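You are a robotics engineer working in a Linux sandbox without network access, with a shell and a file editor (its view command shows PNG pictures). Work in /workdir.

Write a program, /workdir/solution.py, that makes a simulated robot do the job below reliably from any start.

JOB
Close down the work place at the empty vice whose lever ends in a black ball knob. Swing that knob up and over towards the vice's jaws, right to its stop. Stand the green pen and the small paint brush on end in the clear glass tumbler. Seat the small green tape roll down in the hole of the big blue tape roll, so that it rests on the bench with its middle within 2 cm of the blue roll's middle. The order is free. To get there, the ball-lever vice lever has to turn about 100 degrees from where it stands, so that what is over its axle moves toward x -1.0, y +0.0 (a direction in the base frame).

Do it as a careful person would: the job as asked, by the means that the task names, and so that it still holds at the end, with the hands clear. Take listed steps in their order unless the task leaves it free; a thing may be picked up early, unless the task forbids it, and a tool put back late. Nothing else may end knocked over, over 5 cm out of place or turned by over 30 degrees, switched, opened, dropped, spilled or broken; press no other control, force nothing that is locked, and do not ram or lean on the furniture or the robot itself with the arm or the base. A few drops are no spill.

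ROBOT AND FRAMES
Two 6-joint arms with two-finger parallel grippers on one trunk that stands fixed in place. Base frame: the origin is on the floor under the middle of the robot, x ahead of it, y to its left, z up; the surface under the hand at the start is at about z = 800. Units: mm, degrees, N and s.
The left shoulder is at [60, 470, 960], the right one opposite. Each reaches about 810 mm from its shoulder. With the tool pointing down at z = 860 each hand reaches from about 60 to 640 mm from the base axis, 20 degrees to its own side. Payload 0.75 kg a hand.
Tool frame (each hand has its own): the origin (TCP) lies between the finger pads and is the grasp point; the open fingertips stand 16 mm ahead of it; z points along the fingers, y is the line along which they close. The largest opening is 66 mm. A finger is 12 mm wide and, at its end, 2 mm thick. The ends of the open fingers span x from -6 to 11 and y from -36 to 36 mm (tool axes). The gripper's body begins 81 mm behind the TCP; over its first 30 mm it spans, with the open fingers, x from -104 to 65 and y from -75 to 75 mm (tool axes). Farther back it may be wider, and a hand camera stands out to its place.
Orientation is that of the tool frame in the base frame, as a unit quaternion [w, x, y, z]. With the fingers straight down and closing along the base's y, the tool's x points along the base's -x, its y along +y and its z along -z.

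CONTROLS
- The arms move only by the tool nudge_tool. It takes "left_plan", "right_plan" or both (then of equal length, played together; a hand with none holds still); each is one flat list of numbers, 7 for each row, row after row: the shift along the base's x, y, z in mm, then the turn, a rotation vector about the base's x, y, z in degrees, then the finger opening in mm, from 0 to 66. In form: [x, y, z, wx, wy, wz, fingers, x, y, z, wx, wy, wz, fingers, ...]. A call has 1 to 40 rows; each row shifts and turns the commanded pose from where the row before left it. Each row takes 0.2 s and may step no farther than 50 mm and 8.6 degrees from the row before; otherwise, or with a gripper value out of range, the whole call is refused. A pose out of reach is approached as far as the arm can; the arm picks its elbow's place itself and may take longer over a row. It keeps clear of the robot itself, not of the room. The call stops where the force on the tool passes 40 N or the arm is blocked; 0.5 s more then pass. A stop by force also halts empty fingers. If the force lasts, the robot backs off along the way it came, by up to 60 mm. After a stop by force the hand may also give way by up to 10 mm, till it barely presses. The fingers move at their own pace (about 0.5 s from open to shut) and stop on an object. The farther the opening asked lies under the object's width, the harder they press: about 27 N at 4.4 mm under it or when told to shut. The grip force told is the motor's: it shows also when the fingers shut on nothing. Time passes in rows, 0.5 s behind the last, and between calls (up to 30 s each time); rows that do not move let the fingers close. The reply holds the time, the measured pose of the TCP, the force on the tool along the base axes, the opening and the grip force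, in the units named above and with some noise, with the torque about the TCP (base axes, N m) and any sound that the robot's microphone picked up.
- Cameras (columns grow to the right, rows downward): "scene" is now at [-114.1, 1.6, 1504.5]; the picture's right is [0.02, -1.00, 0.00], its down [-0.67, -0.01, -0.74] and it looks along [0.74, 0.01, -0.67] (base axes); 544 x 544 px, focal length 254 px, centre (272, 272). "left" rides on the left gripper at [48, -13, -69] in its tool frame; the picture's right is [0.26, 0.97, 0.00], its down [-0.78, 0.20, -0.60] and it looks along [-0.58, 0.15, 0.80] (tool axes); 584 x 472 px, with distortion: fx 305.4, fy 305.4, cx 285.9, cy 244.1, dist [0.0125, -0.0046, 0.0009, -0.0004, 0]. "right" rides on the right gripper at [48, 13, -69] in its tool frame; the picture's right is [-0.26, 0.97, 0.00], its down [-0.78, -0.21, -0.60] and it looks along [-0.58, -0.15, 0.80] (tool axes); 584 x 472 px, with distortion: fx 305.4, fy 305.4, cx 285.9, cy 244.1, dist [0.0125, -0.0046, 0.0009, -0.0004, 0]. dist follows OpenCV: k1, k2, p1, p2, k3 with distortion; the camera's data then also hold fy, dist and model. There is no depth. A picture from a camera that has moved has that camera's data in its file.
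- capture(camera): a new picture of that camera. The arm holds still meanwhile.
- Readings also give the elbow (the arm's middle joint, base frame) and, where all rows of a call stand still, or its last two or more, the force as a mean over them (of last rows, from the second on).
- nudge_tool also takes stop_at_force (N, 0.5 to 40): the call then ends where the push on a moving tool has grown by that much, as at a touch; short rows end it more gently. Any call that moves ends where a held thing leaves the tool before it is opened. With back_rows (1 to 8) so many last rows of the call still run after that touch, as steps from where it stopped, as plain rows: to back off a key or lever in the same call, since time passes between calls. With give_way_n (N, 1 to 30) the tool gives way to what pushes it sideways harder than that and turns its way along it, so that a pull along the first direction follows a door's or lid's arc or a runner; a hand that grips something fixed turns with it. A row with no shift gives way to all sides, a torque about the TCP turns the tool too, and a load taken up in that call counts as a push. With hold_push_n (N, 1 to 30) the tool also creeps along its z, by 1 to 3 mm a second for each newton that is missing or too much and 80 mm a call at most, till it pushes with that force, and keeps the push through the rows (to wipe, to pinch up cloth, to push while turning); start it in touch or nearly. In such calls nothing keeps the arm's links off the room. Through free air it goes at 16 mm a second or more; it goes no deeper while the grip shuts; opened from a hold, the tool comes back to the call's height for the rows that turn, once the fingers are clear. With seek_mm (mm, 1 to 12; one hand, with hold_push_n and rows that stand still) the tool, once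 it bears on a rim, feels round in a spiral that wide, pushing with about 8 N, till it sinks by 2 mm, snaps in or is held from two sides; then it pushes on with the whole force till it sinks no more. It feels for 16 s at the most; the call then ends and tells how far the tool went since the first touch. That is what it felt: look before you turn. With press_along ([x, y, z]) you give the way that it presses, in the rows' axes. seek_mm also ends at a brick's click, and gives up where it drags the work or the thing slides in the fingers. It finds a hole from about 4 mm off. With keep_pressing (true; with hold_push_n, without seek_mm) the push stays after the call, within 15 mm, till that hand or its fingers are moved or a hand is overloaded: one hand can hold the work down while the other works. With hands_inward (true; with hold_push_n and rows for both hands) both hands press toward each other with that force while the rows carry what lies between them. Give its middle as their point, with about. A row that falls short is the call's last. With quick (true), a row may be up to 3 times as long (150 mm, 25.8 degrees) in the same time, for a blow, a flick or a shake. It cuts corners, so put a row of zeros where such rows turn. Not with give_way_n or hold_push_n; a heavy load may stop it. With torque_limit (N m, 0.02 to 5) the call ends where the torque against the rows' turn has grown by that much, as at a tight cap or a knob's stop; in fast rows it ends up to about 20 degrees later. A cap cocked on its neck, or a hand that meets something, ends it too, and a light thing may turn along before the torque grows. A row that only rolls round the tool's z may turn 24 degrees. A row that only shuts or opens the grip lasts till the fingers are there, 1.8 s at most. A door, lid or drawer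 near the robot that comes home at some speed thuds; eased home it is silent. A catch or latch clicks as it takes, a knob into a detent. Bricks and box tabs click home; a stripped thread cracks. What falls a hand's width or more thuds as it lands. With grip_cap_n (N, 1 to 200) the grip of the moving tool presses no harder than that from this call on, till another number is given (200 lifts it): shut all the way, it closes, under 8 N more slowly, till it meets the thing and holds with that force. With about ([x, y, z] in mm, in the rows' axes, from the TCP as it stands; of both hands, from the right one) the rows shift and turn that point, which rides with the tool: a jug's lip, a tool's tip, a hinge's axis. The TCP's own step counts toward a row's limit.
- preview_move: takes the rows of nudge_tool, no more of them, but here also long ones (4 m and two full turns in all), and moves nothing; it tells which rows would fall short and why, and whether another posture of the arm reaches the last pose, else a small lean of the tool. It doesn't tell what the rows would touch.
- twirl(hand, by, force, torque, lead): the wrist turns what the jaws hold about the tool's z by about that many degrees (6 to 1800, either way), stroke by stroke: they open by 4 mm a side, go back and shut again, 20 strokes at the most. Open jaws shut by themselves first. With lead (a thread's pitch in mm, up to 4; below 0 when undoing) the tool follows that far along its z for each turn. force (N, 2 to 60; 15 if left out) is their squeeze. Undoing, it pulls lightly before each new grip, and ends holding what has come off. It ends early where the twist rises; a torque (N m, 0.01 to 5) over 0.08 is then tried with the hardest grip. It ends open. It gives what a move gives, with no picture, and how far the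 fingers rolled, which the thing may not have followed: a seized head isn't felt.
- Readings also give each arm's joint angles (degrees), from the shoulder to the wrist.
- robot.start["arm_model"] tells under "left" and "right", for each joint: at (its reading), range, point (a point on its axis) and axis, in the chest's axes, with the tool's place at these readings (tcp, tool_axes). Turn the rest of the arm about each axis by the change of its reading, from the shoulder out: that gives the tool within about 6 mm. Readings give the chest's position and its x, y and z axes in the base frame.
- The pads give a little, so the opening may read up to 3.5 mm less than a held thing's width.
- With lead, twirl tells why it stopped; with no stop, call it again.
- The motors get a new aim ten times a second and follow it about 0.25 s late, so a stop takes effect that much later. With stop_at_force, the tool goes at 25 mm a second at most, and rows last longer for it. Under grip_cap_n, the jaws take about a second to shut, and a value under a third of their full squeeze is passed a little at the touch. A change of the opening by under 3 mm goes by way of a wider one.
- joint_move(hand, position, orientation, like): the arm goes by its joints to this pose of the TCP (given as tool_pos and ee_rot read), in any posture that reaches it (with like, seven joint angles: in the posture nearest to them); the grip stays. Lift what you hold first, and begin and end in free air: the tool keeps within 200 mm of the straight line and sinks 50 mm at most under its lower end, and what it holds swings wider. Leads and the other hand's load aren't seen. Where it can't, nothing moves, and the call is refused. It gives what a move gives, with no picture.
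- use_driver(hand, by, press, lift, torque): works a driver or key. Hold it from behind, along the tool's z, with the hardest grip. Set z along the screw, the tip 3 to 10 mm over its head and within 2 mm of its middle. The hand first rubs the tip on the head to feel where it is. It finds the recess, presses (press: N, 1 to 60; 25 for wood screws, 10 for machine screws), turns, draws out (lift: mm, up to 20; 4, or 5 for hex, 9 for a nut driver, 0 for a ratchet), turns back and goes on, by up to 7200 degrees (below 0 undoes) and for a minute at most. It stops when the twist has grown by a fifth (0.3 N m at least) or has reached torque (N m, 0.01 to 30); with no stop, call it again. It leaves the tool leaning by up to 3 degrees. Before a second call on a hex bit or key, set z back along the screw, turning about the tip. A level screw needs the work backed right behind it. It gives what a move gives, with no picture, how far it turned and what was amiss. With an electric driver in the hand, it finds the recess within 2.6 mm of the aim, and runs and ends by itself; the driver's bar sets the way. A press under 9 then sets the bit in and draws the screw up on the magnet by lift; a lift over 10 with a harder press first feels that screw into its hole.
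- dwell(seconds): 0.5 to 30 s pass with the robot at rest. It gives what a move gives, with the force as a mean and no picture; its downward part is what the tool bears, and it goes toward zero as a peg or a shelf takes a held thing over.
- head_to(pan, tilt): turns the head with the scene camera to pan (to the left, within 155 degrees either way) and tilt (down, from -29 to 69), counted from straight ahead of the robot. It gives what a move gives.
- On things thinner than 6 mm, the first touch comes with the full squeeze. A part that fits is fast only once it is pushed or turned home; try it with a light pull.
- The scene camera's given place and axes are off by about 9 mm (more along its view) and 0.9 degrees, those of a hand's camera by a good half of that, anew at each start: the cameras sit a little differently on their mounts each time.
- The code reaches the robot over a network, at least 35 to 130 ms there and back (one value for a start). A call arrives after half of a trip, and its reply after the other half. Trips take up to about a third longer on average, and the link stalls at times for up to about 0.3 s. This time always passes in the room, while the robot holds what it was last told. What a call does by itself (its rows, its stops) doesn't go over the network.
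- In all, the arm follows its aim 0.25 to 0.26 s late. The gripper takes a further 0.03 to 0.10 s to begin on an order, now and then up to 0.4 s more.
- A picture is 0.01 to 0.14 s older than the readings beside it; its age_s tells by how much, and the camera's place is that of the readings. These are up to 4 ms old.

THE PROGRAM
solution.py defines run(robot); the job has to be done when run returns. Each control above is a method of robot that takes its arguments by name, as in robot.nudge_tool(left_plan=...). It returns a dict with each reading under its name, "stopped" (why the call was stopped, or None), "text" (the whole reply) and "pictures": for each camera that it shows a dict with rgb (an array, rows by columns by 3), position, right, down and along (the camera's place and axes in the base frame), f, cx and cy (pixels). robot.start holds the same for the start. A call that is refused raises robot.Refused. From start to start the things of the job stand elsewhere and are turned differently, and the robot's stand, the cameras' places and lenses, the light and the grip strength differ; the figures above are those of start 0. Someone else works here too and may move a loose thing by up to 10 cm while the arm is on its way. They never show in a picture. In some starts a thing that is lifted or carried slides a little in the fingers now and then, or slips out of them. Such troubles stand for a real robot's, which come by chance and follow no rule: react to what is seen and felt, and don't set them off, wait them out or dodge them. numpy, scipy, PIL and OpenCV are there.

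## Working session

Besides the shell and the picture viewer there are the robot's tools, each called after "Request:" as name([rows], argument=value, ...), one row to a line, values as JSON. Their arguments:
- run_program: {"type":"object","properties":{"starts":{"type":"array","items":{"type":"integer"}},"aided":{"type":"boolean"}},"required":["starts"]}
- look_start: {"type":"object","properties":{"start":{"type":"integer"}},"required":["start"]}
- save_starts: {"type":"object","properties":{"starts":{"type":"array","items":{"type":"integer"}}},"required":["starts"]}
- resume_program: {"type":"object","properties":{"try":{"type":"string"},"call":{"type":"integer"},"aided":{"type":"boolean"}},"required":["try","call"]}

Start 0 reads:
clock: 0.0
left_tool_pos: [308.4, 175.1, 1148.4]
left_ee_rot: [-0.003, 0.0, 1.0, 0.004]
left_ft_force: [0.8, 1.5, -1.0]
left_wrist_torque: [-0.07, -0.01, -0.02]
left_opening: 65.9
left_gripper_force: 0.2
left_joint angles: [49.9, 8.9, 0.0, 61.5, 0.0, 110.2, 49.8]
left_elbow: [128.1, 390.0, 1247.1]
right_tool_pos: [300.4, -470.4, 1158.2]
right_ee_rot: [-0.003, 0.001, 1.0, -0.001]
right_ft_force: [0.5, 0.5, 1.6]
right_wrist_torque: [-0.01, 0.09, -0.01]
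right_opening: 65.9
right_gripper_force: 0.1
right_joint angles: [0.0, -19.3, 0.0, 90.8, -0.2, 108.9, 0.0]
right_elbow: [17.0, -470.0, 1263.1]
chest position: [0.1, 0.1, 960.0]
chest axes: [[1.0, 0.0, 0.0], [0.0, 1.0, 0.0], [0.0, 0.0, 1.0]]
head pan, tilt: [1.0, 42.2]
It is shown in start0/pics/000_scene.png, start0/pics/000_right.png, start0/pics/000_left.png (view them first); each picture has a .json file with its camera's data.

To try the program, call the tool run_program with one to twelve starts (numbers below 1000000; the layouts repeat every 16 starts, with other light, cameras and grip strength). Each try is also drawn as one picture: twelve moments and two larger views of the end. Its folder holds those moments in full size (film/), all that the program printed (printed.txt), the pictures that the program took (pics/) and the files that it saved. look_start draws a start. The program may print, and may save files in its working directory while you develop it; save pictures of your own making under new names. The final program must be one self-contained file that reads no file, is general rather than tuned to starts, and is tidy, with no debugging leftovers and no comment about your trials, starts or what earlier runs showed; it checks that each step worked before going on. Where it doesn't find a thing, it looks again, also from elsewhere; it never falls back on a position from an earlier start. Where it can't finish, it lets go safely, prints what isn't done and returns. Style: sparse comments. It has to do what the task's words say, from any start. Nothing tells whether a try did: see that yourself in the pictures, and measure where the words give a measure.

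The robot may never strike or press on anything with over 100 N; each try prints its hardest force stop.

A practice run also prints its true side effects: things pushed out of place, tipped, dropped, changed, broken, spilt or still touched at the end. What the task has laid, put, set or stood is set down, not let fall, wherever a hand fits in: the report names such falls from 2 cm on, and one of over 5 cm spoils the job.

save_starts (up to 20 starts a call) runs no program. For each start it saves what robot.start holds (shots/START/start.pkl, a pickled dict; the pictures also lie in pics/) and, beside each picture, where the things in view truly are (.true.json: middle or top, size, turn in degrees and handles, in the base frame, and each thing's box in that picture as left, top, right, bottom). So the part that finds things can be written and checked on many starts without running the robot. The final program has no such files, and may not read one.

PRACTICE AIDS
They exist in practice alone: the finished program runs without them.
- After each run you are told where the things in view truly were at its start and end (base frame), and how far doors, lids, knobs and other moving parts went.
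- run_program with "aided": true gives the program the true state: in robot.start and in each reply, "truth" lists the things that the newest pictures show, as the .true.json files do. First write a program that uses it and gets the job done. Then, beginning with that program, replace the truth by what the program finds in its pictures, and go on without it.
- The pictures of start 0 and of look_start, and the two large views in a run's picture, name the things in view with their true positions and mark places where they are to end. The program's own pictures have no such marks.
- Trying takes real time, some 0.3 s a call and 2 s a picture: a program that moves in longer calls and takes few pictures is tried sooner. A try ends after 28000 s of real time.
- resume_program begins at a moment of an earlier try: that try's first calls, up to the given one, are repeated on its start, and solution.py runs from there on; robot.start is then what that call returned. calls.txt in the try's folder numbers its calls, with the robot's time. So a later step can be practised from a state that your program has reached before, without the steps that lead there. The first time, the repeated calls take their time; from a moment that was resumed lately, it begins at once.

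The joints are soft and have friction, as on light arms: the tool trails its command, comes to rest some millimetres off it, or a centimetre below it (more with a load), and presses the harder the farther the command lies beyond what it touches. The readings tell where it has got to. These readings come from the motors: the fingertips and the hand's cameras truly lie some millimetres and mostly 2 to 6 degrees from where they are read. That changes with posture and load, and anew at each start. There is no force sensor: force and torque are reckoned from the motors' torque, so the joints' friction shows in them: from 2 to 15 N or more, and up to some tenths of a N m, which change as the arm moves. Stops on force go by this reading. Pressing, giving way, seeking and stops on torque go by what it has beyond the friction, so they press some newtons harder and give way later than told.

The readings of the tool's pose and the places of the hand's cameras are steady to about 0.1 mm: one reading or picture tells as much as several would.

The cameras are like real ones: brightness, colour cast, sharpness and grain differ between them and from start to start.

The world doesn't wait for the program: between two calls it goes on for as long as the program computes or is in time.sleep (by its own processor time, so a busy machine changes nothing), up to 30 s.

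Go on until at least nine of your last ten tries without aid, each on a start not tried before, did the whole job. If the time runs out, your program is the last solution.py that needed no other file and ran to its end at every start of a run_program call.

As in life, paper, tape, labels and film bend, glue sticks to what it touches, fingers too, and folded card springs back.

```bash
cd /workdir; ls -laR . | head -50; for f in start0/pics/*.json; do echo $f; cat $f; echo; done; nproc; free -g; python3 -c "import cv2, scipy, numpy; print(cv2.__version__, scipy.__version__, numpy.__version__)"; pip list 2>/dev/null
```

```text
.:
total 16
drwxr-xr-x  4 agent agent 4096 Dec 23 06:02 .
drwxr-xr-x 22 root  root  4096 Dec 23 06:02 ..
drwxr-xr-x  2 agent agent 4096 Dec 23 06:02 pics
drwxr-xr-x  3 agent agent 4096 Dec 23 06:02 start0

./pics:
total 8
drwxr-xr-x 2 agent agent 4096 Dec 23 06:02 .
drwxr-xr-x 4 agent agent 4096 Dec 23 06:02 ..

./start0:
total 12
drwxr-xr-x 3 agent agent 4096 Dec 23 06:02 .
drwxr-xr-x 4 agent agent 4096 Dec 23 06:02 ..
drwxr-xr-x 2 agent agent 4096 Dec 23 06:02 pics

./start0/pics:
total 1160
drwxr-xr-x 2 agent agent   4096 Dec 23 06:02 .
drwxr-xr-x 3 agent agent   4096 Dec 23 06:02 ..
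-rw-r--r-- 1 agent agent    275 Jan  1  1970 000_left.json
-rw-r--r-- 1 agent agent 387102 Jan  1  1970 000_left.png
-rw-r--r-- 1 agent agent    276 Jan  1  1970 000_right.json
-rw-r--r-- 1 agent agent 406479 Jan  1  1970 000_right.png
-rw-r--r-- 1 agent agent    194 Jan  1  1970 000_scene.json
-rw-r--r-- 1 agent agent 367274 Jan  1  1970 000_scene.png
start0/pics/000_left.json
{"position": [261.2, 162.0, 1217.4], "right": [-0.2551, 0.9669, 0.0082], "down": [0.7802, 0.2009, 0.5923], "along": [0.5711, 0.1574, -0.8056], "f": 305.4, "cx": 285.9, "cy": 244.1, "fy": 305.4, "dist": [0.0125, -0.0046, 0.0009, -0.0004, 0], "model": "radial", "age_s": 0.034}
start0/pics/000_right.json
{"position": [253.4, -457.7, 1227.6], "right": [0.2582, 0.9661, -0.0054], "down": [0.7795, -0.205, 0.5918], "along": [0.5707, -0.1571, -0.806], "f": 305.4, "cx": 285.9, "cy": 244.1, "fy": 305.4, "dist": [0.0125, -0.0046, 0.0009, -0.0004, 0], "model": "radial", "age_s": 0.045}
start0/pics/000_scene.json
{"position": [-114.1, 1.6, 1504.5], "right": [0.0173, -0.9999, 0.0], "down": [-0.6714, -0.0116, -0.741], "along": [0.7409, 0.0128, -0.6715], "f": 254.5, "cx": 272.0, "cy": 272.0, "age_s": 0.028}
2
               total        used        free      shared  buff/cache   available
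Mem:               3           0           3           0           0           3
Swap:              0           0           0
4.12.0 1.16.1 2.3.5
```

View /workdir/start0/pics/000_scene.png

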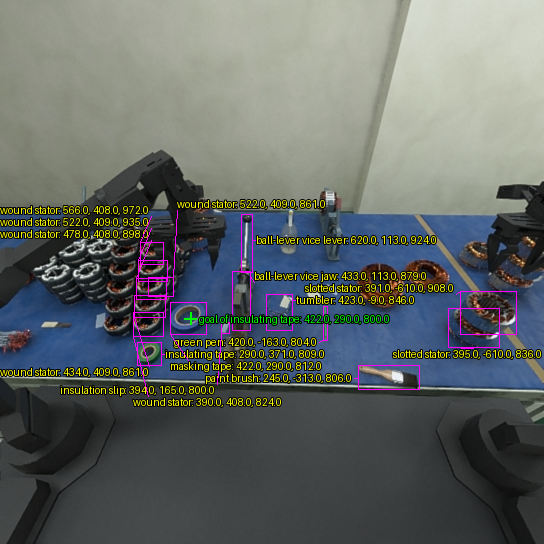

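View /workdir/start0/pics/000_left.png

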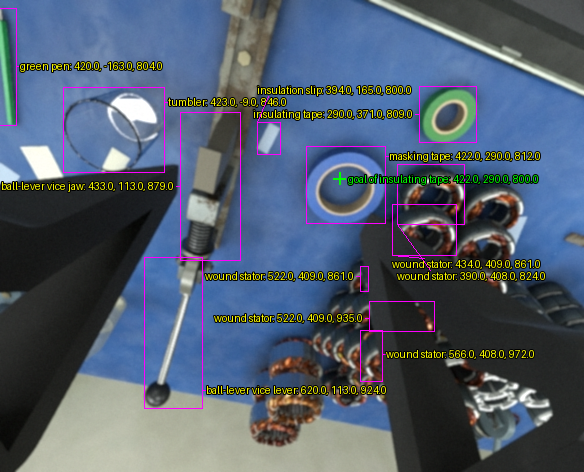

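View /workdir/start0/pics/000_right.png

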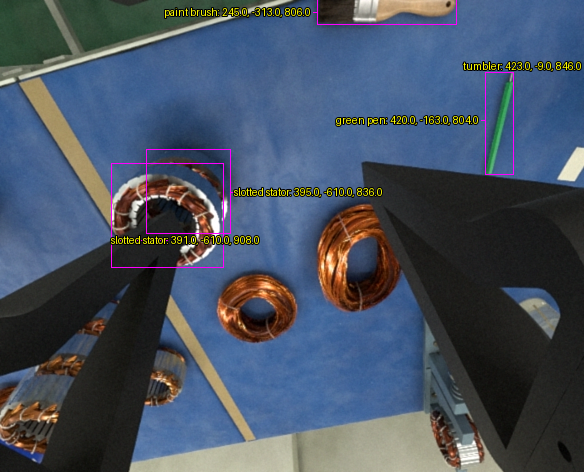

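Request:
save_starts(starts=[0,1,2,3,4,5,6,7,8,9,10,11,12,13,14,15])

```text
shots/0: start.pkl, pics/000_scene.true.json, pics/000_right.true.json, pics/000_left.true.json
shots/1: start.pkl, pics/000_scene.true.json, pics/000_right.true.json, pics/000_left.true.json
shots/2: start.pkl, pics/000_scene.true.json, pics/000_right.true.json, pics/000_left.true.json
shots/3: start.pkl, pics/000_scene.true.json, pics/000_right.true.json, pics/000_left.true.json
shots/4: start.pkl, pics/000_scene.true.json, pics/000_right.true.json, pics/000_left.true.json
shots/5: start.pkl, pics/000_scene.true.json, pics/000_right.true.json, pics/000_left.true.json
shots/6: start.pkl, pics/000_scene.true.json, pics/000_right.true.json, pics/000_left.true.json
shots/7: start.pkl, pics/000_scene.true.json, pics/000_right.true.json, pics/000_left.true.json
shots/8: start.pkl, pics/000_scene.true.json, pics/000_right.true.json, pics/000_left.true.json
shots/9: start.pkl, pics/000_scene.true.json, pics/000_right.true.json, pics/000_left.true.json
shots/10: start.pkl, pics/000_scene.true.json, pics/000_right.true.json, pics/000_left.true.json
shots/11: start.pkl, pics/000_scene.true.json, pics/000_right.true.json, pics/000_left.true.json
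shots/12: start.pkl, pics/000_scene.true.json, pics/000_right.true.json, pics/000_left.true.json
shots/13: start.pkl, pics/000_scene.true.json, pics/000_right.true.json, pics/000_left.true.json
shots/14: start.pkl, pics/000_scene.true.json, pics/000_right.true.json, pics/000_left.true.json
shots/15: start.pkl, pics/000_scene.true.json, pics/000_right.true.json, pics/000_left.true.json
```

Request:
look_start(start=1)

```text
clock: 0.0
left_tool_pos: [307.0, 176.7, 1148.9]
left_ee_rot: [-0.003, 0.001, 1.0, 0.003]
left_ft_force: [-0.3, 0.7, -0.5]
left_wrist_torque: [-0.01, -0.03, 0.03]
left_opening: 66.0
left_gripper_force: 0.1
left_joint angles: [49.9, 8.4, 0.0, 62.1, 0.1, 110.1, 49.7]
left_elbow: [126.1, 391.0, 1247.8]
right_tool_pos: [280.6, -75.5, 1149.9]
right_ee_rot: [-0.001, 0.0, 1.0, -0.002]
right_ft_force: [0.8, 0.5, -0.2]
right_wrist_torque: [-0.01, -0.02, 0.0]
right_opening: 66.0
right_gripper_force: 0.1
right_joint angles: [60.8, 28.5, 0.0, 30.6, 0.0, 121.2, 60.7]
right_elbow: [155.0, -298.9, 1194.8]
chest position: [0.0, -0.1, 959.9]
chest axes: [[1.0, 0.0, 0.0], [0.0, 1.0, 0.0], [0.0, 0.0, 1.0]]
head pan, tilt: [-0.4, 51.2]
pictures: runs/002_start1/pics/000_scene.png, runs/002_start1/pics/000_right.png, runs/002_start1/pics/000_left.png
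```

```bash
cd /workdir; ls -R shots/0; cat shots/0/pics/000_scene.true.json; echo; python3 -c "
import pickle
s=pickle.load(open('shots/0/start.pkl','rb'))
for k,v in s.items():
    if k=='pictures':
        for c,p in v.items(): print(c,{a:(b if a!='rgb' else b.shape) for a,b in p.items()})
    else: print(k,':',v)
"
```

```text
shots/0:
pics
start.pkl

shots/0/pics:
000_left.json
000_left.png
000_left.true.json
000_right.json
000_right.png
000_right.true.json
000_scene.json
000_scene.png
000_scene.true.json
{"time_s": 0.0, "things": [{"name": "ball-lever vice lever", "centre": [620.0, 113.0, 924.0], "handles": [[698.0, 113.0, 978.0]], "moves": "turns", "axis": [0.0, 1.0, 0.0], "pivot": [573.0, 113.0, 889.0], "now": 100.0, "shut_open": [0.0, 100.0], "box": [241, 214, 252, 272]}, {"name": "green pen", "centre": [420.0, -163.0, 804.0], "size": [136.0, 9.0, 8.0], "yaw": 174.0, "tilt": 0, "foot_top_z": [800.0, 808.0], "box": [323, 306, 327, 340]}, {"name": "tumbler", "centre": [423.0, -9.0, 846.0], "size": [80.0, 78.0, 92.0], "yaw": 10.0, "tilt": 0, "foot_top_z": [800.0, 892.0], "box": [266, 294, 292, 330]}, {"name": "paint brush", "centre": [245.0, -313.0, 806.0], "size": [154.0, 36.0, 12.0], "yaw": -104.0, "tilt": 0, "foot_top_z": [800.0, 812.0], "handles": [[256.0, -269.0, 805.0]], "box": [358, 365, 419, 389]}, {"name": "insulating tape", "centre": [290.0, 371.0, 809.0], "size": [62.0, 62.0, 19.0], "yaw": -49.0, "tilt": 0, "foot_top_z": [800.0, 819.0], "box": [137, 342, 161, 365]}, {"name": "slotted stator", "centre": [391.0, -610.0, 908.0], "size": [118.0, 118.0, 72.0], "yaw": -117.0, "tilt": 0, "foot_top_z": [872.0, 944.0], "box": [460, 291, 516, 334]}, {"name": "ball-lever vice jaw", "centre": [433.0, 113.0, 879.0], "moves": "slides", "axis": [-1.0, 0.0, 0.0], "now":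 -12.0, "shut_open": [-14.0, 2.0], "box": [232, 271, 250, 330]}, {"name": "insulation slip", "centre": [394.0, 165.0, 800.0], "size": [40.0, 16.0, 1.0], "yaw": 170.0, "tilt": 0, "foot_top_z": [800.0, 801.0], "box": [221, 322, 229, 333]}, {"name": "slotted stator", "centre": [395.0, -610.0, 836.0], "size": [118.0, 118.0, 72.0], "yaw": -170.0, "tilt": 0, "foot_top_z": [800.0, 872.0], "box": [448, 308, 499, 347]}, {"name": "masking tape", "centre": [422.0, 290.0, 812.0], "size": [112.0, 112.0, 25.0], "yaw": -180.0, "tilt": 0, "foot_top_z": [800.0, 825.0], "box": [170, 302, 206, 334]}, {"name": "wound stator", "centre": [478.0, 408.0, 898.0], "size": [85.0, 85.0, 49.0], "yaw": -179.0, "tilt": 0, "foot_top_z": [874.0, 923.0], "box": [136, 278, 166, 299]}, {"name": "wound stator", "centre": [522.0, 409.0, 935.0], "size": [85.0, 85.0, 49.0], "yaw": 91.0, "tilt": 0, "foot_top_z": [911.0, 960.0], "box": [138, 260, 167, 281]}, {"name": "wound stator", "centre": [566.0, 408.0, 972.0], "size": [85.0, 85.0, 49.0], "yaw": -90.0, "tilt": 0, "foot_top_z": [948.0, 997.0], "box": [140, 242, 163, 264]}, {"name": "wound stator", "centre": [434.0, 409.0, 861.0], "size": [85.0, 85.0, 49.0], "yaw": 179.0, "tilt": 0, "foot_top_z": [837.0, 886.0], "box": [134, 295, 165, 317]}, {"name": "wound stator", "centre": [390.0, 408.0, 824.0], "size": [85.0, 85.0, 49.0], "yaw": -89.0, "tilt": 0, "foot_top_z": [800.0, 849.0], "box": [133, 312, 163, 336]}, {"name": "wound stator", "centre": [522.0, 409.0, 861.0], "size": [85.0, 85.0, 49.0], "yaw": 178.0, "tilt": 0, "foot_top_z": [837.0, 886.0], "box": [148, 277, 173, 296]}]}
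stopped : None
text : clock: 0.0
left_tool_pos: [308.4, 175.1, 1148.4]
left_ee_rot: [-0.003, 0.0, 1.0, 0.004]
left_ft_force: [0.8, 1.5, -1.0]
left_wrist_torque: [-0.07, -0.01, -0.02]
left_opening: 65.9
left_gripper_force: 0.2
left_joint angles: [49.9, 8.9, 0.0, 61.5, 0.0, 110.2, 49.8]
left_elbow: [128.1, 390.0, 1247.1]
right_tool_pos: [300.4, -470.4, 1158.2]
right_ee_rot: [-0.003, 0.001, 1.0, -0.001]
right_ft_force: [0.5, 0.5, 1.6]
right_wrist_torque: [-0.01, 0.09, -0.01]
right_opening: 65.9
right_gripper_force: 0.1
right_joint angles: [0.0, -19.3, 0.0, 90.8, -0.2, 108.9, 0.0]
right_elbow: [17.0, -470.0, 1263.1]
chest position: [0.1, 0.1, 960.0]
chest axes: [[1.0, 0.0, 0.0], [0.0, 1.0, 0.0], [0.0, 0.0, 1.0]]
head pan, tilt: [1.0, 42.2]
clock : 0.0
left_tool_pos : [308.4, 175.1, 1148.4]
left_ee_rot : [-0.003, 0.0, 1.0, 0.004]
left_ft_force : [0.8, 1.5, -1.0]
left_wrist_torque : [-0.07, -0.01, -0.02]
left_opening : 65.9
left_gripper_force : 0.2
left_joint angles : [49.9, 8.9, 0.0, 61.5, 0.0, 110.2, 49.8]
left_elbow : [128.1, 390.0, 1247.1]
right_tool_pos : [300.4, -470.4, 1158.2]
right_ee_rot : [-0.003, 0.001, 1.0, -0.001]
right_ft_force : [0.5, 0.5, 1.6]
right_wrist_torque : [-0.01, 0.09, -0.01]
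right_opening : 65.9
right_gripper_force : 0.1
right_joint angles : [0.0, -19.3, 0.0, 90.8, -0.2, 108.9, 0.0]
right_elbow : [17.0, -470.0, 1263.1]
chest position : [0.1, 0.1, 960.0]
chest axes : [[1.0, 0.0, 0.0], [0.0, 1.0, 0.0], [0.0, 0.0, 1.0]]
head pan, tilt : [1.0, 42.2]
scene {'position': array([-114.1,    1.6, 1504.5]), 'right': array([ 0.0173, -0.9999,  0.    ]), 'down': array([-0.6714, -0.0116, -0.741 ]), 'along': array([ 0.7409,  0.0128, -0.6715]), 'f': 254.5, 'cx': 272.0, 'cy': 272.0, 'age_s': 0.028, 'rgb': (544, 544, 3)}
right {'position': array([ 253.4, -457.7, 1227.6]), 'right': array([ 0.2582,  0.9661, -0.0054]), 'down': array([ 0.7795, -0.205 ,  0.5918]), 'along': array([ 0.5707, -0.1571, -0.806 ]), 'f': 305.4, 'cx': 285.9, 'cy': 244.1, 'fy': 305.4, 'dist': array([ 0.0125, -0.0046,  0.0009, -0.0004,  0.    ]), 'model': 'radial', 'age_s': 0.045, 'rgb': (472, 584, 3)}
left {'position': array([ 261.2,  162. , 1217.4]), 'right': array([-0.2551,  0.9669,  0.0082]), 'down': array([0.7802, 0.2009, 0.5923]), 'along': array([ 0.5711,  0.1574, -0.8056]), 'f': 305.4, 'cx': 285.9, 'cy': 244.1, 'fy': 305.4, 'dist': array([ 0.0125, -0.0046,  0.0009, -0.0004,  0.    ]), 'model': 'radial', 'age_s': 0.034, 'rgb': (472, 584, 3)}
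arm_model : {'left': {'at': [49.87, 8.87, 0.0, 61.47, 0.04, 110.25, 49.8], 'range': [[-175.0, 175.0], [-104.0, 70.0], [0.0, 0.0], [2.0, 178.0], [-175.0, 175.0], [-105.0, 126.0], [-175.0, 175.0]], 'point': [[60.0, 470.0, -48.0], [60.0, 470.0, 0.0], [60.0, 470.0, 0.0], [127.7, 389.7, 287.2], [249.1, 245.7, 354.5], [309.8, 173.7, 388.2], [309.1, 174.5, 283.4]], 'axis': [[0.0, 0.0, -1.0], [0.7645, 0.6446, 0.0], [0.0, 0.0, 0.0], [0.7645, 0.6446, 0.0], [-0.607, 0.72, -0.3364], [0.7647, 0.6444, -0.0006], [0.0071, -0.0075, 0.9999]], 'slides': [False, False, False, False, False, False, False], 'tcp': [308.5, 175.2, 188.4], 'tool_axes': [[-1.0, 0.0006, 0.0063], [0.0007, 1.0, 0.0075], [-0.0063, 0.0075, -1.0]]}, 'right': {'at': [0.03, -19.25, 0.0, 90.78, -0.15, 108.89, 0.04], 'range': [[-175.0, 175.0], [-104.0, 70.0], [0.0, 0.0], [2.0, 178.0], [-175.0, 175.0], [-105.0, 126.0], [-175.0, 175.0]], 'point': [[60.0, -470.0, -48.1], [60.0, -470.0, 0.0], [60.0, -470.0, 0.0], [17.3, -470.0, 302.9], [207.0, -469.9, 366.2], [301.8, -469.9, 397.9], [301.1, -470.1, 293.2]], 'axis': [[0.0, 0.0, 1.0], [-0.0005, 1.0, 0.0], [0.0, 0.0, 0.0], [-0.0005, 1.0, 0.0], [0.9485, 0.0005, 0.3168], [0.0004, 1.0, -0.0025], [-0.0073, -0.0025, -1.0]], 'slides': [False, False, False, False, False, False, False], 'tcp': [300.4, -470.4, 198.2], 'tool_axes': [[-1.0, 0.0019, 0.0065], [0.0019, 1.0, -0.0025], [-0.0065, -0.0025, -1.0]]}}
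```

View /workdir/runs/002_start1/pics/000_scene.png

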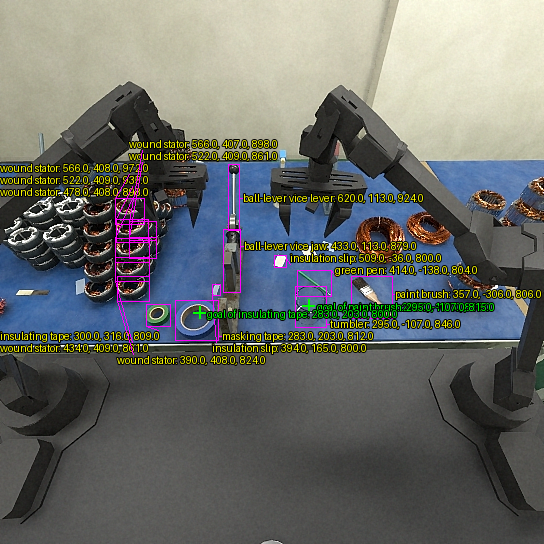

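```bash
cd /workdir; mkdir -p dev; cat > dev/tab.py <<'E'
import json,pickle,numpy as np,cv2
names=['ball-lever vice lever','ball-lever vice jaw','green pen','paint brush','tumbler','insulating tape','masking tape']
allnames=set()
for s in range(16):
    st=pickle.load(open(f'shots/{s}/start.pkl','rb'))
    T={}
    for c in ['scene','left','right']:
        for t in json.load(open(f'shots/{s}/pics/000_{c}.true.json'))['things']:
            T.setdefault(t['name'],t); allnames.add(t['name'])
    print('---',s,st['left_tool_pos'],st['right_tool_pos'],st['head pan, tilt'],st['chest position'],st['pictures']['scene']['position'],st['pictures']['scene']['f'],st['pictures']['left']['f'],st['pictures']['right']['f'])
    for n in names:
        t=T.get(n)
        if t: print('  ',n,t['centre'],t.get('size'),t.get('yaw'),t.get('handles'),t.get('pivot'),t.get('now'),t.get('axis'))
        else: print('  ',n,None)
print(allnames)
E
python3 dev/tab.py
cat > dev/mont.py <<'E'
import cv2,numpy as np
for k in range(4):
    ims=[]
    for s in range(4*k,4*k+4):
        im=cv2.imread(f'shots/{s}/pics/000_scene.png')
        import json
        T={t['name']:t for t in json.load(open(f'shots/{s}/pics/000_scene.true.json'))['things']}
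        y=T['ball-lever vice lever']['box'][1]
        im=cv2.resize(im[y-20:y+200,70:480],None,fx=2.2,fy=2.2,interpolation=cv2.INTER_CUBIC)
        cv2.putText(im,str(s),(5,25),0,1,(0,0,255),2)
        ims.append(im)
    cv2.imwrite(f'dev/m{k}.png',np.vstack([np.hstack(ims[:2]),np.hstack(ims[2:])]))
E
python3 dev/mont.py
```

```text
--- 0 [308.4, 175.1, 1148.4] [300.4, -470.4, 1158.2] [1.0, 42.2] [0.1, 0.1, 960.0] [-114.1    1.6 1504.5] 254.5 305.4 305.4
   ball-lever vice lever [620.0, 113.0, 924.0] None None [[698.0, 113.0, 978.0]] [573.0, 113.0, 889.0] 100.0 [0.0, 1.0, 0.0]
   ball-lever vice jaw [433.0, 113.0, 879.0] None None None None -12.0 [-1.0, 0.0, 0.0]
   green pen [420.0, -163.0, 804.0] [136.0, 9.0, 8.0] 174.0 None None None None
   paint brush [245.0, -313.0, 806.0] [154.0, 36.0, 12.0] -104.0 [[256.0, -269.0, 805.0]] None None None
   tumbler [423.0, -9.0, 846.0] [80.0, 78.0, 92.0] 10.0 None None None None
   insulating tape [290.0, 371.0, 809.0] [62.0, 62.0, 19.0] -49.0 None None None None
   masking tape [422.0, 290.0, 812.0] [112.0, 112.0, 25.0] -180.0 None None None None
--- 1 [307.0, 176.7, 1148.9] [280.6, -75.5, 1149.9] [-0.4, 51.2] [0.0, -0.1, 959.9] [-1.2310e+02 -7.0000e-01  1.4905e+03] 278.4 305.4 305.4
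   ball-lever vice lever [620.0, 113.0, 924.0] None None [[698.0, 113.0, 978.0]] [573.0, 113.0, 889.0] 100.0 [0.0, 1.0, 0.0]
   ball-lever vice jaw [433.0, 113.0, 879.0] None None None None -12.0 [-1.0, 0.0, 0.0]
   green pen [414.0, -138.0, 804.0] [136.0, 9.0, 8.0] -136.0 None None None None
   paint brush [357.0, -306.0, 806.0] [154.0, 36.0, 12.0] 27.0 [[317.0, -326.0, 805.0]] None None None
   tumbler [295.0, -107.0, 846.0] [80.0, 78.0, 92.0] 64.0 None None None None
   insulating tape [300.0, 316.0, 809.0] [62.0, 62.0, 19.0] 7.0 None None None None
   masking tape [283.0, 203.0, 812.0] [112.0, 112.0, 25.0] -180.0 None None None None
--- 2 [300.8, 470.1, 1157.9] [279.1, -218.6, 1148.8] [-4.2, 44.7] [0.1, 0.0, 960.2] [-116.6   -6.7 1500.5] 269.5 305.4 305.4
   ball-lever vice lever [620.0, -87.0, 924.0] None None [[698.0, -87.0, 978.0]] [573.0, -87.0, 889.0] 100.0 [0.0, 1.0, 0.0]
   ball-lever vice jaw [432.0, -87.0, 879.0] None None None None -12.0 [-1.0, 0.0, 0.0]
   green pen [403.0, -250.0, 804.0] [136.0, 9.0, 8.0] 102.0 None None None None
   paint brush [414.0, -374.0, 806.0] [154.0, 36.0, 12.0] 171.0 [[458.0, -381.0, 805.0]] None None None
   tumbler [241.0, -240.0, 846.0] [80.0, 78.0, 92.0] 91.0 None None None None
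   insulating tape [261.0, 201.0, 809.0] [62.0, 62.0, 19.0] 39.0 None None None None
   masking tape None
--- 3 [294.2, 197.7, 1149.2] [276.5, -88.8, 1147.3] [4.2, 46.1] [0.0, -0.0, 960.1] [-118.     6.5 1498.3] 207.5 305.4 305.4
   ball-lever vice lever [620.0, 113.0, 924.0] None None [[698.0, 113.0, 978.0]] [573.0, 113.0, 889.0] 100.0 [0.0, 1.0, 0.0]
   ball-lever vice jaw [433.0, 113.0, 879.0] None None None None -12.0 [-1.0, 0.0, 0.0]
   green pen [419.0, -120.0, 804.0] [136.0, 9.0, 8.0] 29.0 None None None None
   paint brush [271.0, -269.0, 806.0] [154.0, 36.0, 12.0] 73.0 [[258.0, -312.0, 805.0]] None None None
   tumbler [294.0, -99.0, 846.0] [80.0, 78.0, 92.0] 12.0 None None None None
   insulating tape [254.0, 438.0, 809.0] [62.0, 62.0, 19.0] -168.0 None None None None
   masking tape [261.0, 236.0, 812.0] [112.0, 112.0, 25.0] 180.0 None None None None
--- 4 [301.0, 187.0, 1175.8] [300.7, -470.3, 1158.1] [3.4, 43.1] [-0.0, 0.0, 960.1] [-115.1    5.4 1502.9] 235.6 305.4 305.4
   ball-lever vice lever [620.0, 113.0, 924.0] None None [[698.0, 113.0, 978.0]] [573.0, 113.0, 889.0] 100.0 [0.0, 1.0, 0.0]
   ball-lever vice jaw [433.0, 113.0, 879.0] None None None None -12.0 [-1.0, 0.0, 0.0]
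   green pen [443.0, -132.0, 804.0] [136.0, 9.0, 8.0] 45.0 None None None None
   paint brush [263.0, -316.0, 806.0] [154.0, 36.0, 12.0] -90.0 [[263.0, -271.0, 805.0]] None None None
   tumbler [312.0, -7.0, 846.0] [80.0, 78.0, 92.0] 59.0 None None None None
   insulating tape [261.0, 397.0, 809.0] [62.0, 62.0, 19.0] 166.0 None None None None
   masking tape [425.0, 253.0, 812.0] [112.0, 112.0, 25.0] -180.0 None None None None
--- 5 [300.7, 470.1, 1158.5] [270.5, -228.9, 1149.6] [-8.9, 48.9] [0.1, -0.1, 960.0] [-121.7  -13.5 1494. ] 245.4 305.4 305.4
   ball-lever vice lever [620.0, -87.0, 924.0] None None [[698.0, -87.0, 978.0]] [573.0, -87.0, 889.0] 100.0 [0.0, 1.0, 0.0]
   ball-lever vice jaw [433.0, -87.0, 879.0] None None None None -12.0 [-1.0, 0.0, 0.0]
   green pen [401.0, -229.0, 804.0] [136.0, 9.0, 8.0] -71.0 None None None None
   paint brush [331.0, -391.0, 806.0] [154.0, 36.0, 12.0] 71.0 [[316.0, -434.0, 805.0]] None None None
   tumbler [278.0, -183.0, 846.0] [80.0, 78.0, 92.0] 166.0 None None None None
   insulating tape [240.0, 210.0, 809.0] [62.0, 62.0, 19.0] -142.0 None None None None
   masking tape None
--- 6 [306.0, 179.9, 1148.3] [300.7, -470.4, 1158.1] [-3.1, 39.0] [0.0, -0.1, 959.7] [-111.5   -5.1 1509.8] 202.9 305.4 305.4
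   ball-lever vice lever [620.0, 113.0, 924.0] None None [[698.0, 113.0, 978.0]] [573.0, 113.0, 889.0] 100.0 [0.0, 1.0, 0.0]
   ball-lever vice jaw [433.0, 113.0, 879.0] None None None None -12.0 [-1.0, 0.0, 0.0]
   green pen [456.0, -143.0, 804.0] [136.0, 9.0, 8.0] -69.0 None None None None
   paint brush [296.0, -332.0, 806.0] [154.0, 36.0, 12.0] -66.0 [[278.0, -291.0, 805.0]] None None None
   tumbler [294.0, -15.0, 846.0] [80.0, 78.0, 92.0] 39.0 None None None None
   insulating tape [249.0, 363.0, 809.0] [62.0, 62.0, 19.0] -179.0 None None None None
   masking tape [343.0, 250.0, 812.0] [112.0, 112.0, 25.0] -180.0 None None None None
--- 7 [289.6, 204.1, 1149.0] [300.4, -469.8, 1158.5] [9.4, 47.3] [-0.2, 0.0, 959.8] [-120.1   14.4 1496.4] 263.9 305.4 305.4
   ball-lever vice lever [620.0, 113.0, 924.0] None None [[698.0, 113.0, 978.0]] [573.0, 113.0, 889.0] 100.0 [0.0, 1.0, 0.0]
   ball-lever vice jaw [433.0, 113.0, 879.0] None None None None -12.0 [-1.0, 0.0, 0.0]
   green pen [371.0, -144.0, 804.0] [136.0, 9.0, 8.0] -15.0 None None None None
   paint brush [285.0, -234.0, 806.0] [154.0, 36.0, 12.0] 23.0 [[244.0, -252.0, 805.0]] None None None
   tumbler [419.0, -40.0, 846.0] [80.0, 78.0, 92.0] -33.0 None None None None
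   insulating tape [257.0, 450.0, 809.0] [62.0, 62.0, 19.0] -171.0 None None None None
   masking tape [329.0, 255.0, 812.0] [112.0, 112.0, 25.0] -180.0 None None None None
--- 8 [228.7, 680.4, 1140.4] [282.0, -67.8, 1147.5] [1.5, 47.8] [0.1, -0.0, 960.0] [-119.6    2.4 1495.5] 249.4 305.4 305.4
   ball-lever vice lever [620.0, 113.0, 924.0] None None [[698.0, 113.0, 978.0]] [573.0, 113.0, 889.0] 100.0 [0.0, 1.0, 0.0]
   ball-lever vice jaw [433.0, 113.0, 879.0] None None None None -12.0 [-1.0, 0.0, 0.0]
   green pen [420.0, -131.0, 804.0] [136.0, 9.0, 8.0] -92.0 None None None None
   paint brush [323.0, -364.0, 806.0] [154.0, 36.0, 12.0] 173.0 [[368.0, -369.0, 805.0]] None None None
   tumbler [305.0, 39.0, 846.0] [80.0, 78.0, 92.0] -109.0 None None None None
   insulating tape [247.0, 363.0, 809.0] [62.0, 62.0, 19.0] 53.0 None None None None
   masking tape None
--- 9 [284.4, 211.7, 1149.3] [300.5, -470.8, 1158.6] [-3.3, 40.2] [-0.1, 0.0, 959.9] [-112.5   -5.5 1507.7] 215.4 305.4 305.4
   ball-lever vice lever [620.0, 213.0, 924.0] None None [[698.0, 213.0, 978.0]] [573.0, 213.0, 889.0] 100.0 [0.0, 1.0, 0.0]
   ball-lever vice jaw [433.0, 213.0, 879.0] None None None None -12.0 [-1.0, 0.0, 0.0]
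   green pen [351.0, -97.0, 804.0] [136.0, 9.0, 8.0] 11.0 None None None None
   paint brush [388.0, -240.0, 806.0] [154.0, 36.0, 12.0] -61.0 [[366.0, -201.0, 805.0]] None None None
   tumbler [412.0, 28.0, 846.0] [80.0, 78.0, 92.0] 86.0 None None None None
   insulating tape [259.0, 446.0, 809.0] [62.0, 62.0, 19.0] 97.0 None None None None
   masking tape [406.0, 349.0, 812.0] [112.0, 112.0, 25.0] -180.0 None None None None
--- 10 [300.7, 470.2, 1169.6] [287.0, -207.6, 1173.6] [-8.7, 39.7] [0.1, 0.0, 960.0] [-113.   -14.3 1508.5] 203.7 305.4 305.4
   ball-lever vice lever [620.0, -87.0, 924.0] None None [[698.0, -87.0, 978.0]] [573.0, -87.0, 889.0] 100.0 [0.0, 1.0, 0.0]
   ball-lever vice jaw [432.0, -87.0, 879.0] None None None None -12.0 [-1.0, 0.0, 0.0]
   green pen [416.0, -280.0, 804.0] [136.0, 9.0, 8.0] 133.0 None None None None
   paint brush [305.0, -470.0, 806.0] [154.0, 36.0, 12.0] 170.0 [[349.0, -478.0, 805.0]] None None None
   tumbler [306.0, -276.0, 846.0] [80.0, 78.0, 92.0] -8.0 None None None None
   insulating tape [242.0, 296.0, 809.0] [62.0, 62.0, 19.0] -101.0 None None None None
   masking tape None
--- 11 [300.4, 469.5, 1158.1] [302.7, -289.6, 1149.5] [-9.6, 46.3] [0.2, -0.0, 960.0] [-119.2  -14.7 1497.9] 236.0 305.4 305.4
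   ball-lever vice lever [620.0, -87.0, 924.0] None None [[698.0, -87.0, 978.0]] [573.0, -87.0, 889.0] 100.0 [0.0, 1.0, 0.0]
   ball-lever vice jaw [432.0, -87.0, 879.0] None None None None -12.0 [-1.0, 0.0, 0.0]
   green pen [270.0, -371.0, 804.0] [136.0, 9.0, 8.0] -4.0 None None None None
   paint brush [334.0, -474.0, 806.0] [154.0, 36.0, 12.0] 167.0 [[378.0, -484.0, 805.0]] None None None
   tumbler [336.0, -168.0, 846.0] [80.0, 78.0, 92.0] 65.0 None None None None
   insulating tape [283.0, 206.0, 809.0] [62.0, 62.0, 19.0] -172.0 None None None None
   masking tape None
--- 12 [300.1, 470.3, 1157.6] [295.6, -195.2, 1148.7] [-13.5, 49.6] [-0.1, -0.1, 960.0] [-123.7  -20.  1492.9] 239.4 305.4 305.4
   ball-lever vice lever [620.0, -87.0, 924.0] None None [[698.0, -87.0, 978.0]] [573.0, -87.0, 889.0] 100.0 [0.0, 1.0, 0.0]
   ball-lever vice jaw [433.0, -87.0, 879.0] None None None None -12.0 [-1.0, 0.0, 0.0]
   green pen [391.0, -452.0, 804.0] [136.0, 9.0, 8.0] 61.0 None None None None
   paint brush [280.0, -450.0, 806.0] [154.0, 36.0, 12.0] -108.0 [[294.0, -407.0, 805.0]] None None None
   tumbler [366.0, -154.0, 846.0] [80.0, 78.0, 92.0] 136.0 None None None None
   insulating tape [283.0, 254.0, 809.0] [62.0, 62.0, 19.0] -99.0 None None None None
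   masking tape None
--- 13 [295.5, 196.2, 1148.9] [278.9, -80.5, 1147.9] [3.8, 44.6] [-0.1, -0.0, 959.8] [-116.5    6.1 1500.5] 258.9 305.4 305.4
   ball-lever vice lever [620.0, 113.0, 924.0] None None [[698.0, 113.0, 978.0]] [573.0, 113.0, 889.0] 100.0 [0.0, 1.0, 0.0]
   ball-lever vice jaw [433.0, 113.0, 879.0] None None None None -12.0 [-1.0, 0.0, 0.0]
   green pen [289.0, -111.0, 804.0] [136.0, 9.0, 8.0] -81.0 None None None None
   paint brush [422.0, -227.0, 806.0] [154.0, 36.0, 12.0] -33.0 [[384.0, -202.0, 805.0]] None None None
   tumbler [414.0, 29.0, 846.0] [80.0, 78.0, 92.0] -130.0 None None None None
   insulating tape [234.0, 350.0, 809.0] [62.0, 62.0, 19.0] 96.0 None None None None
   masking tape [294.0, 257.0, 812.0] [112.0, 112.0, 25.0] 180.0 None None None None
--- 14 [309.1, 173.6, 1169.3] [282.2, -67.8, 1147.7] [7.0, 41.4] [-0.0, -0.0, 959.9] [-114.    11.3 1505.9] 249.3 305.4 305.4
   ball-lever vice lever [620.0, 113.0, 924.0] None None [[698.0, 113.0, 978.0]] [573.0, 113.0, 889.0] 100.0 [0.0, 1.0, 0.0]
   ball-lever vice jaw [433.0, 113.0, 879.0] None None None None -12.0 [-1.0, 0.0, 0.0]
   green pen [429.0, -112.0, 804.0] [136.0, 9.0, 8.0] 177.0 None None None None
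   paint brush [354.0, -211.0, 806.0] [154.0, 36.0, 12.0] 16.0 [[311.0, -224.0, 805.0]] None None None
   tumbler [308.0, 25.0, 846.0] [80.0, 78.0, 92.0] -81.0 None None None None
   insulating tape [280.0, 393.0, 809.0] [62.0, 62.0, 19.0] -144.0 None None None None
   masking tape [316.0, 206.0, 812.0] [112.0, 112.0, 25.0] -180.0 None None None None
--- 15 [282.1, 214.2, 1149.4] [300.4, -470.0, 1158.1] [4.6, 45.6] [0.1, -0.0, 960.0] [-117.5    7.2 1499.1] 230.3 305.4 305.4
   ball-lever vice lever [620.0, 113.0, 924.0] None None [[698.0, 113.0, 978.0]] [573.0, 113.0, 889.0] 100.0 [0.0, 1.0, 0.0]
   ball-lever vice jaw [433.0, 113.0, 879.0] None None None None -12.0 [-1.0, 0.0, 0.0]
   green pen [293.0, -130.0, 804.0] [136.0, 9.0, 8.0] 3.0 None None None None
   paint brush [278.0, -304.0, 806.0] [154.0, 36.0, 12.0] 173.0 [[323.0, -309.0, 805.0]] None None None
   tumbler [391.0, 25.0, 846.0] [80.0, 78.0, 92.0] 130.0 None None None None
   insulating tape [292.0, 368.0, 809.0] [62.0, 62.0, 19.0] -31.0 None None None None
   masking tape [406.0, 248.0, 812.0] [112.0, 112.0, 25.0] -180.0 None None None None
{'insulating tape', 'insulation slip', 'slot tamper', 'slotted stator', 'ball-lever vice jaw', 'tumbler', 'green pen', 'ball-lever vice lever', 'paint brush', 'wound stator', 'masking tape', 'bare core'}
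```

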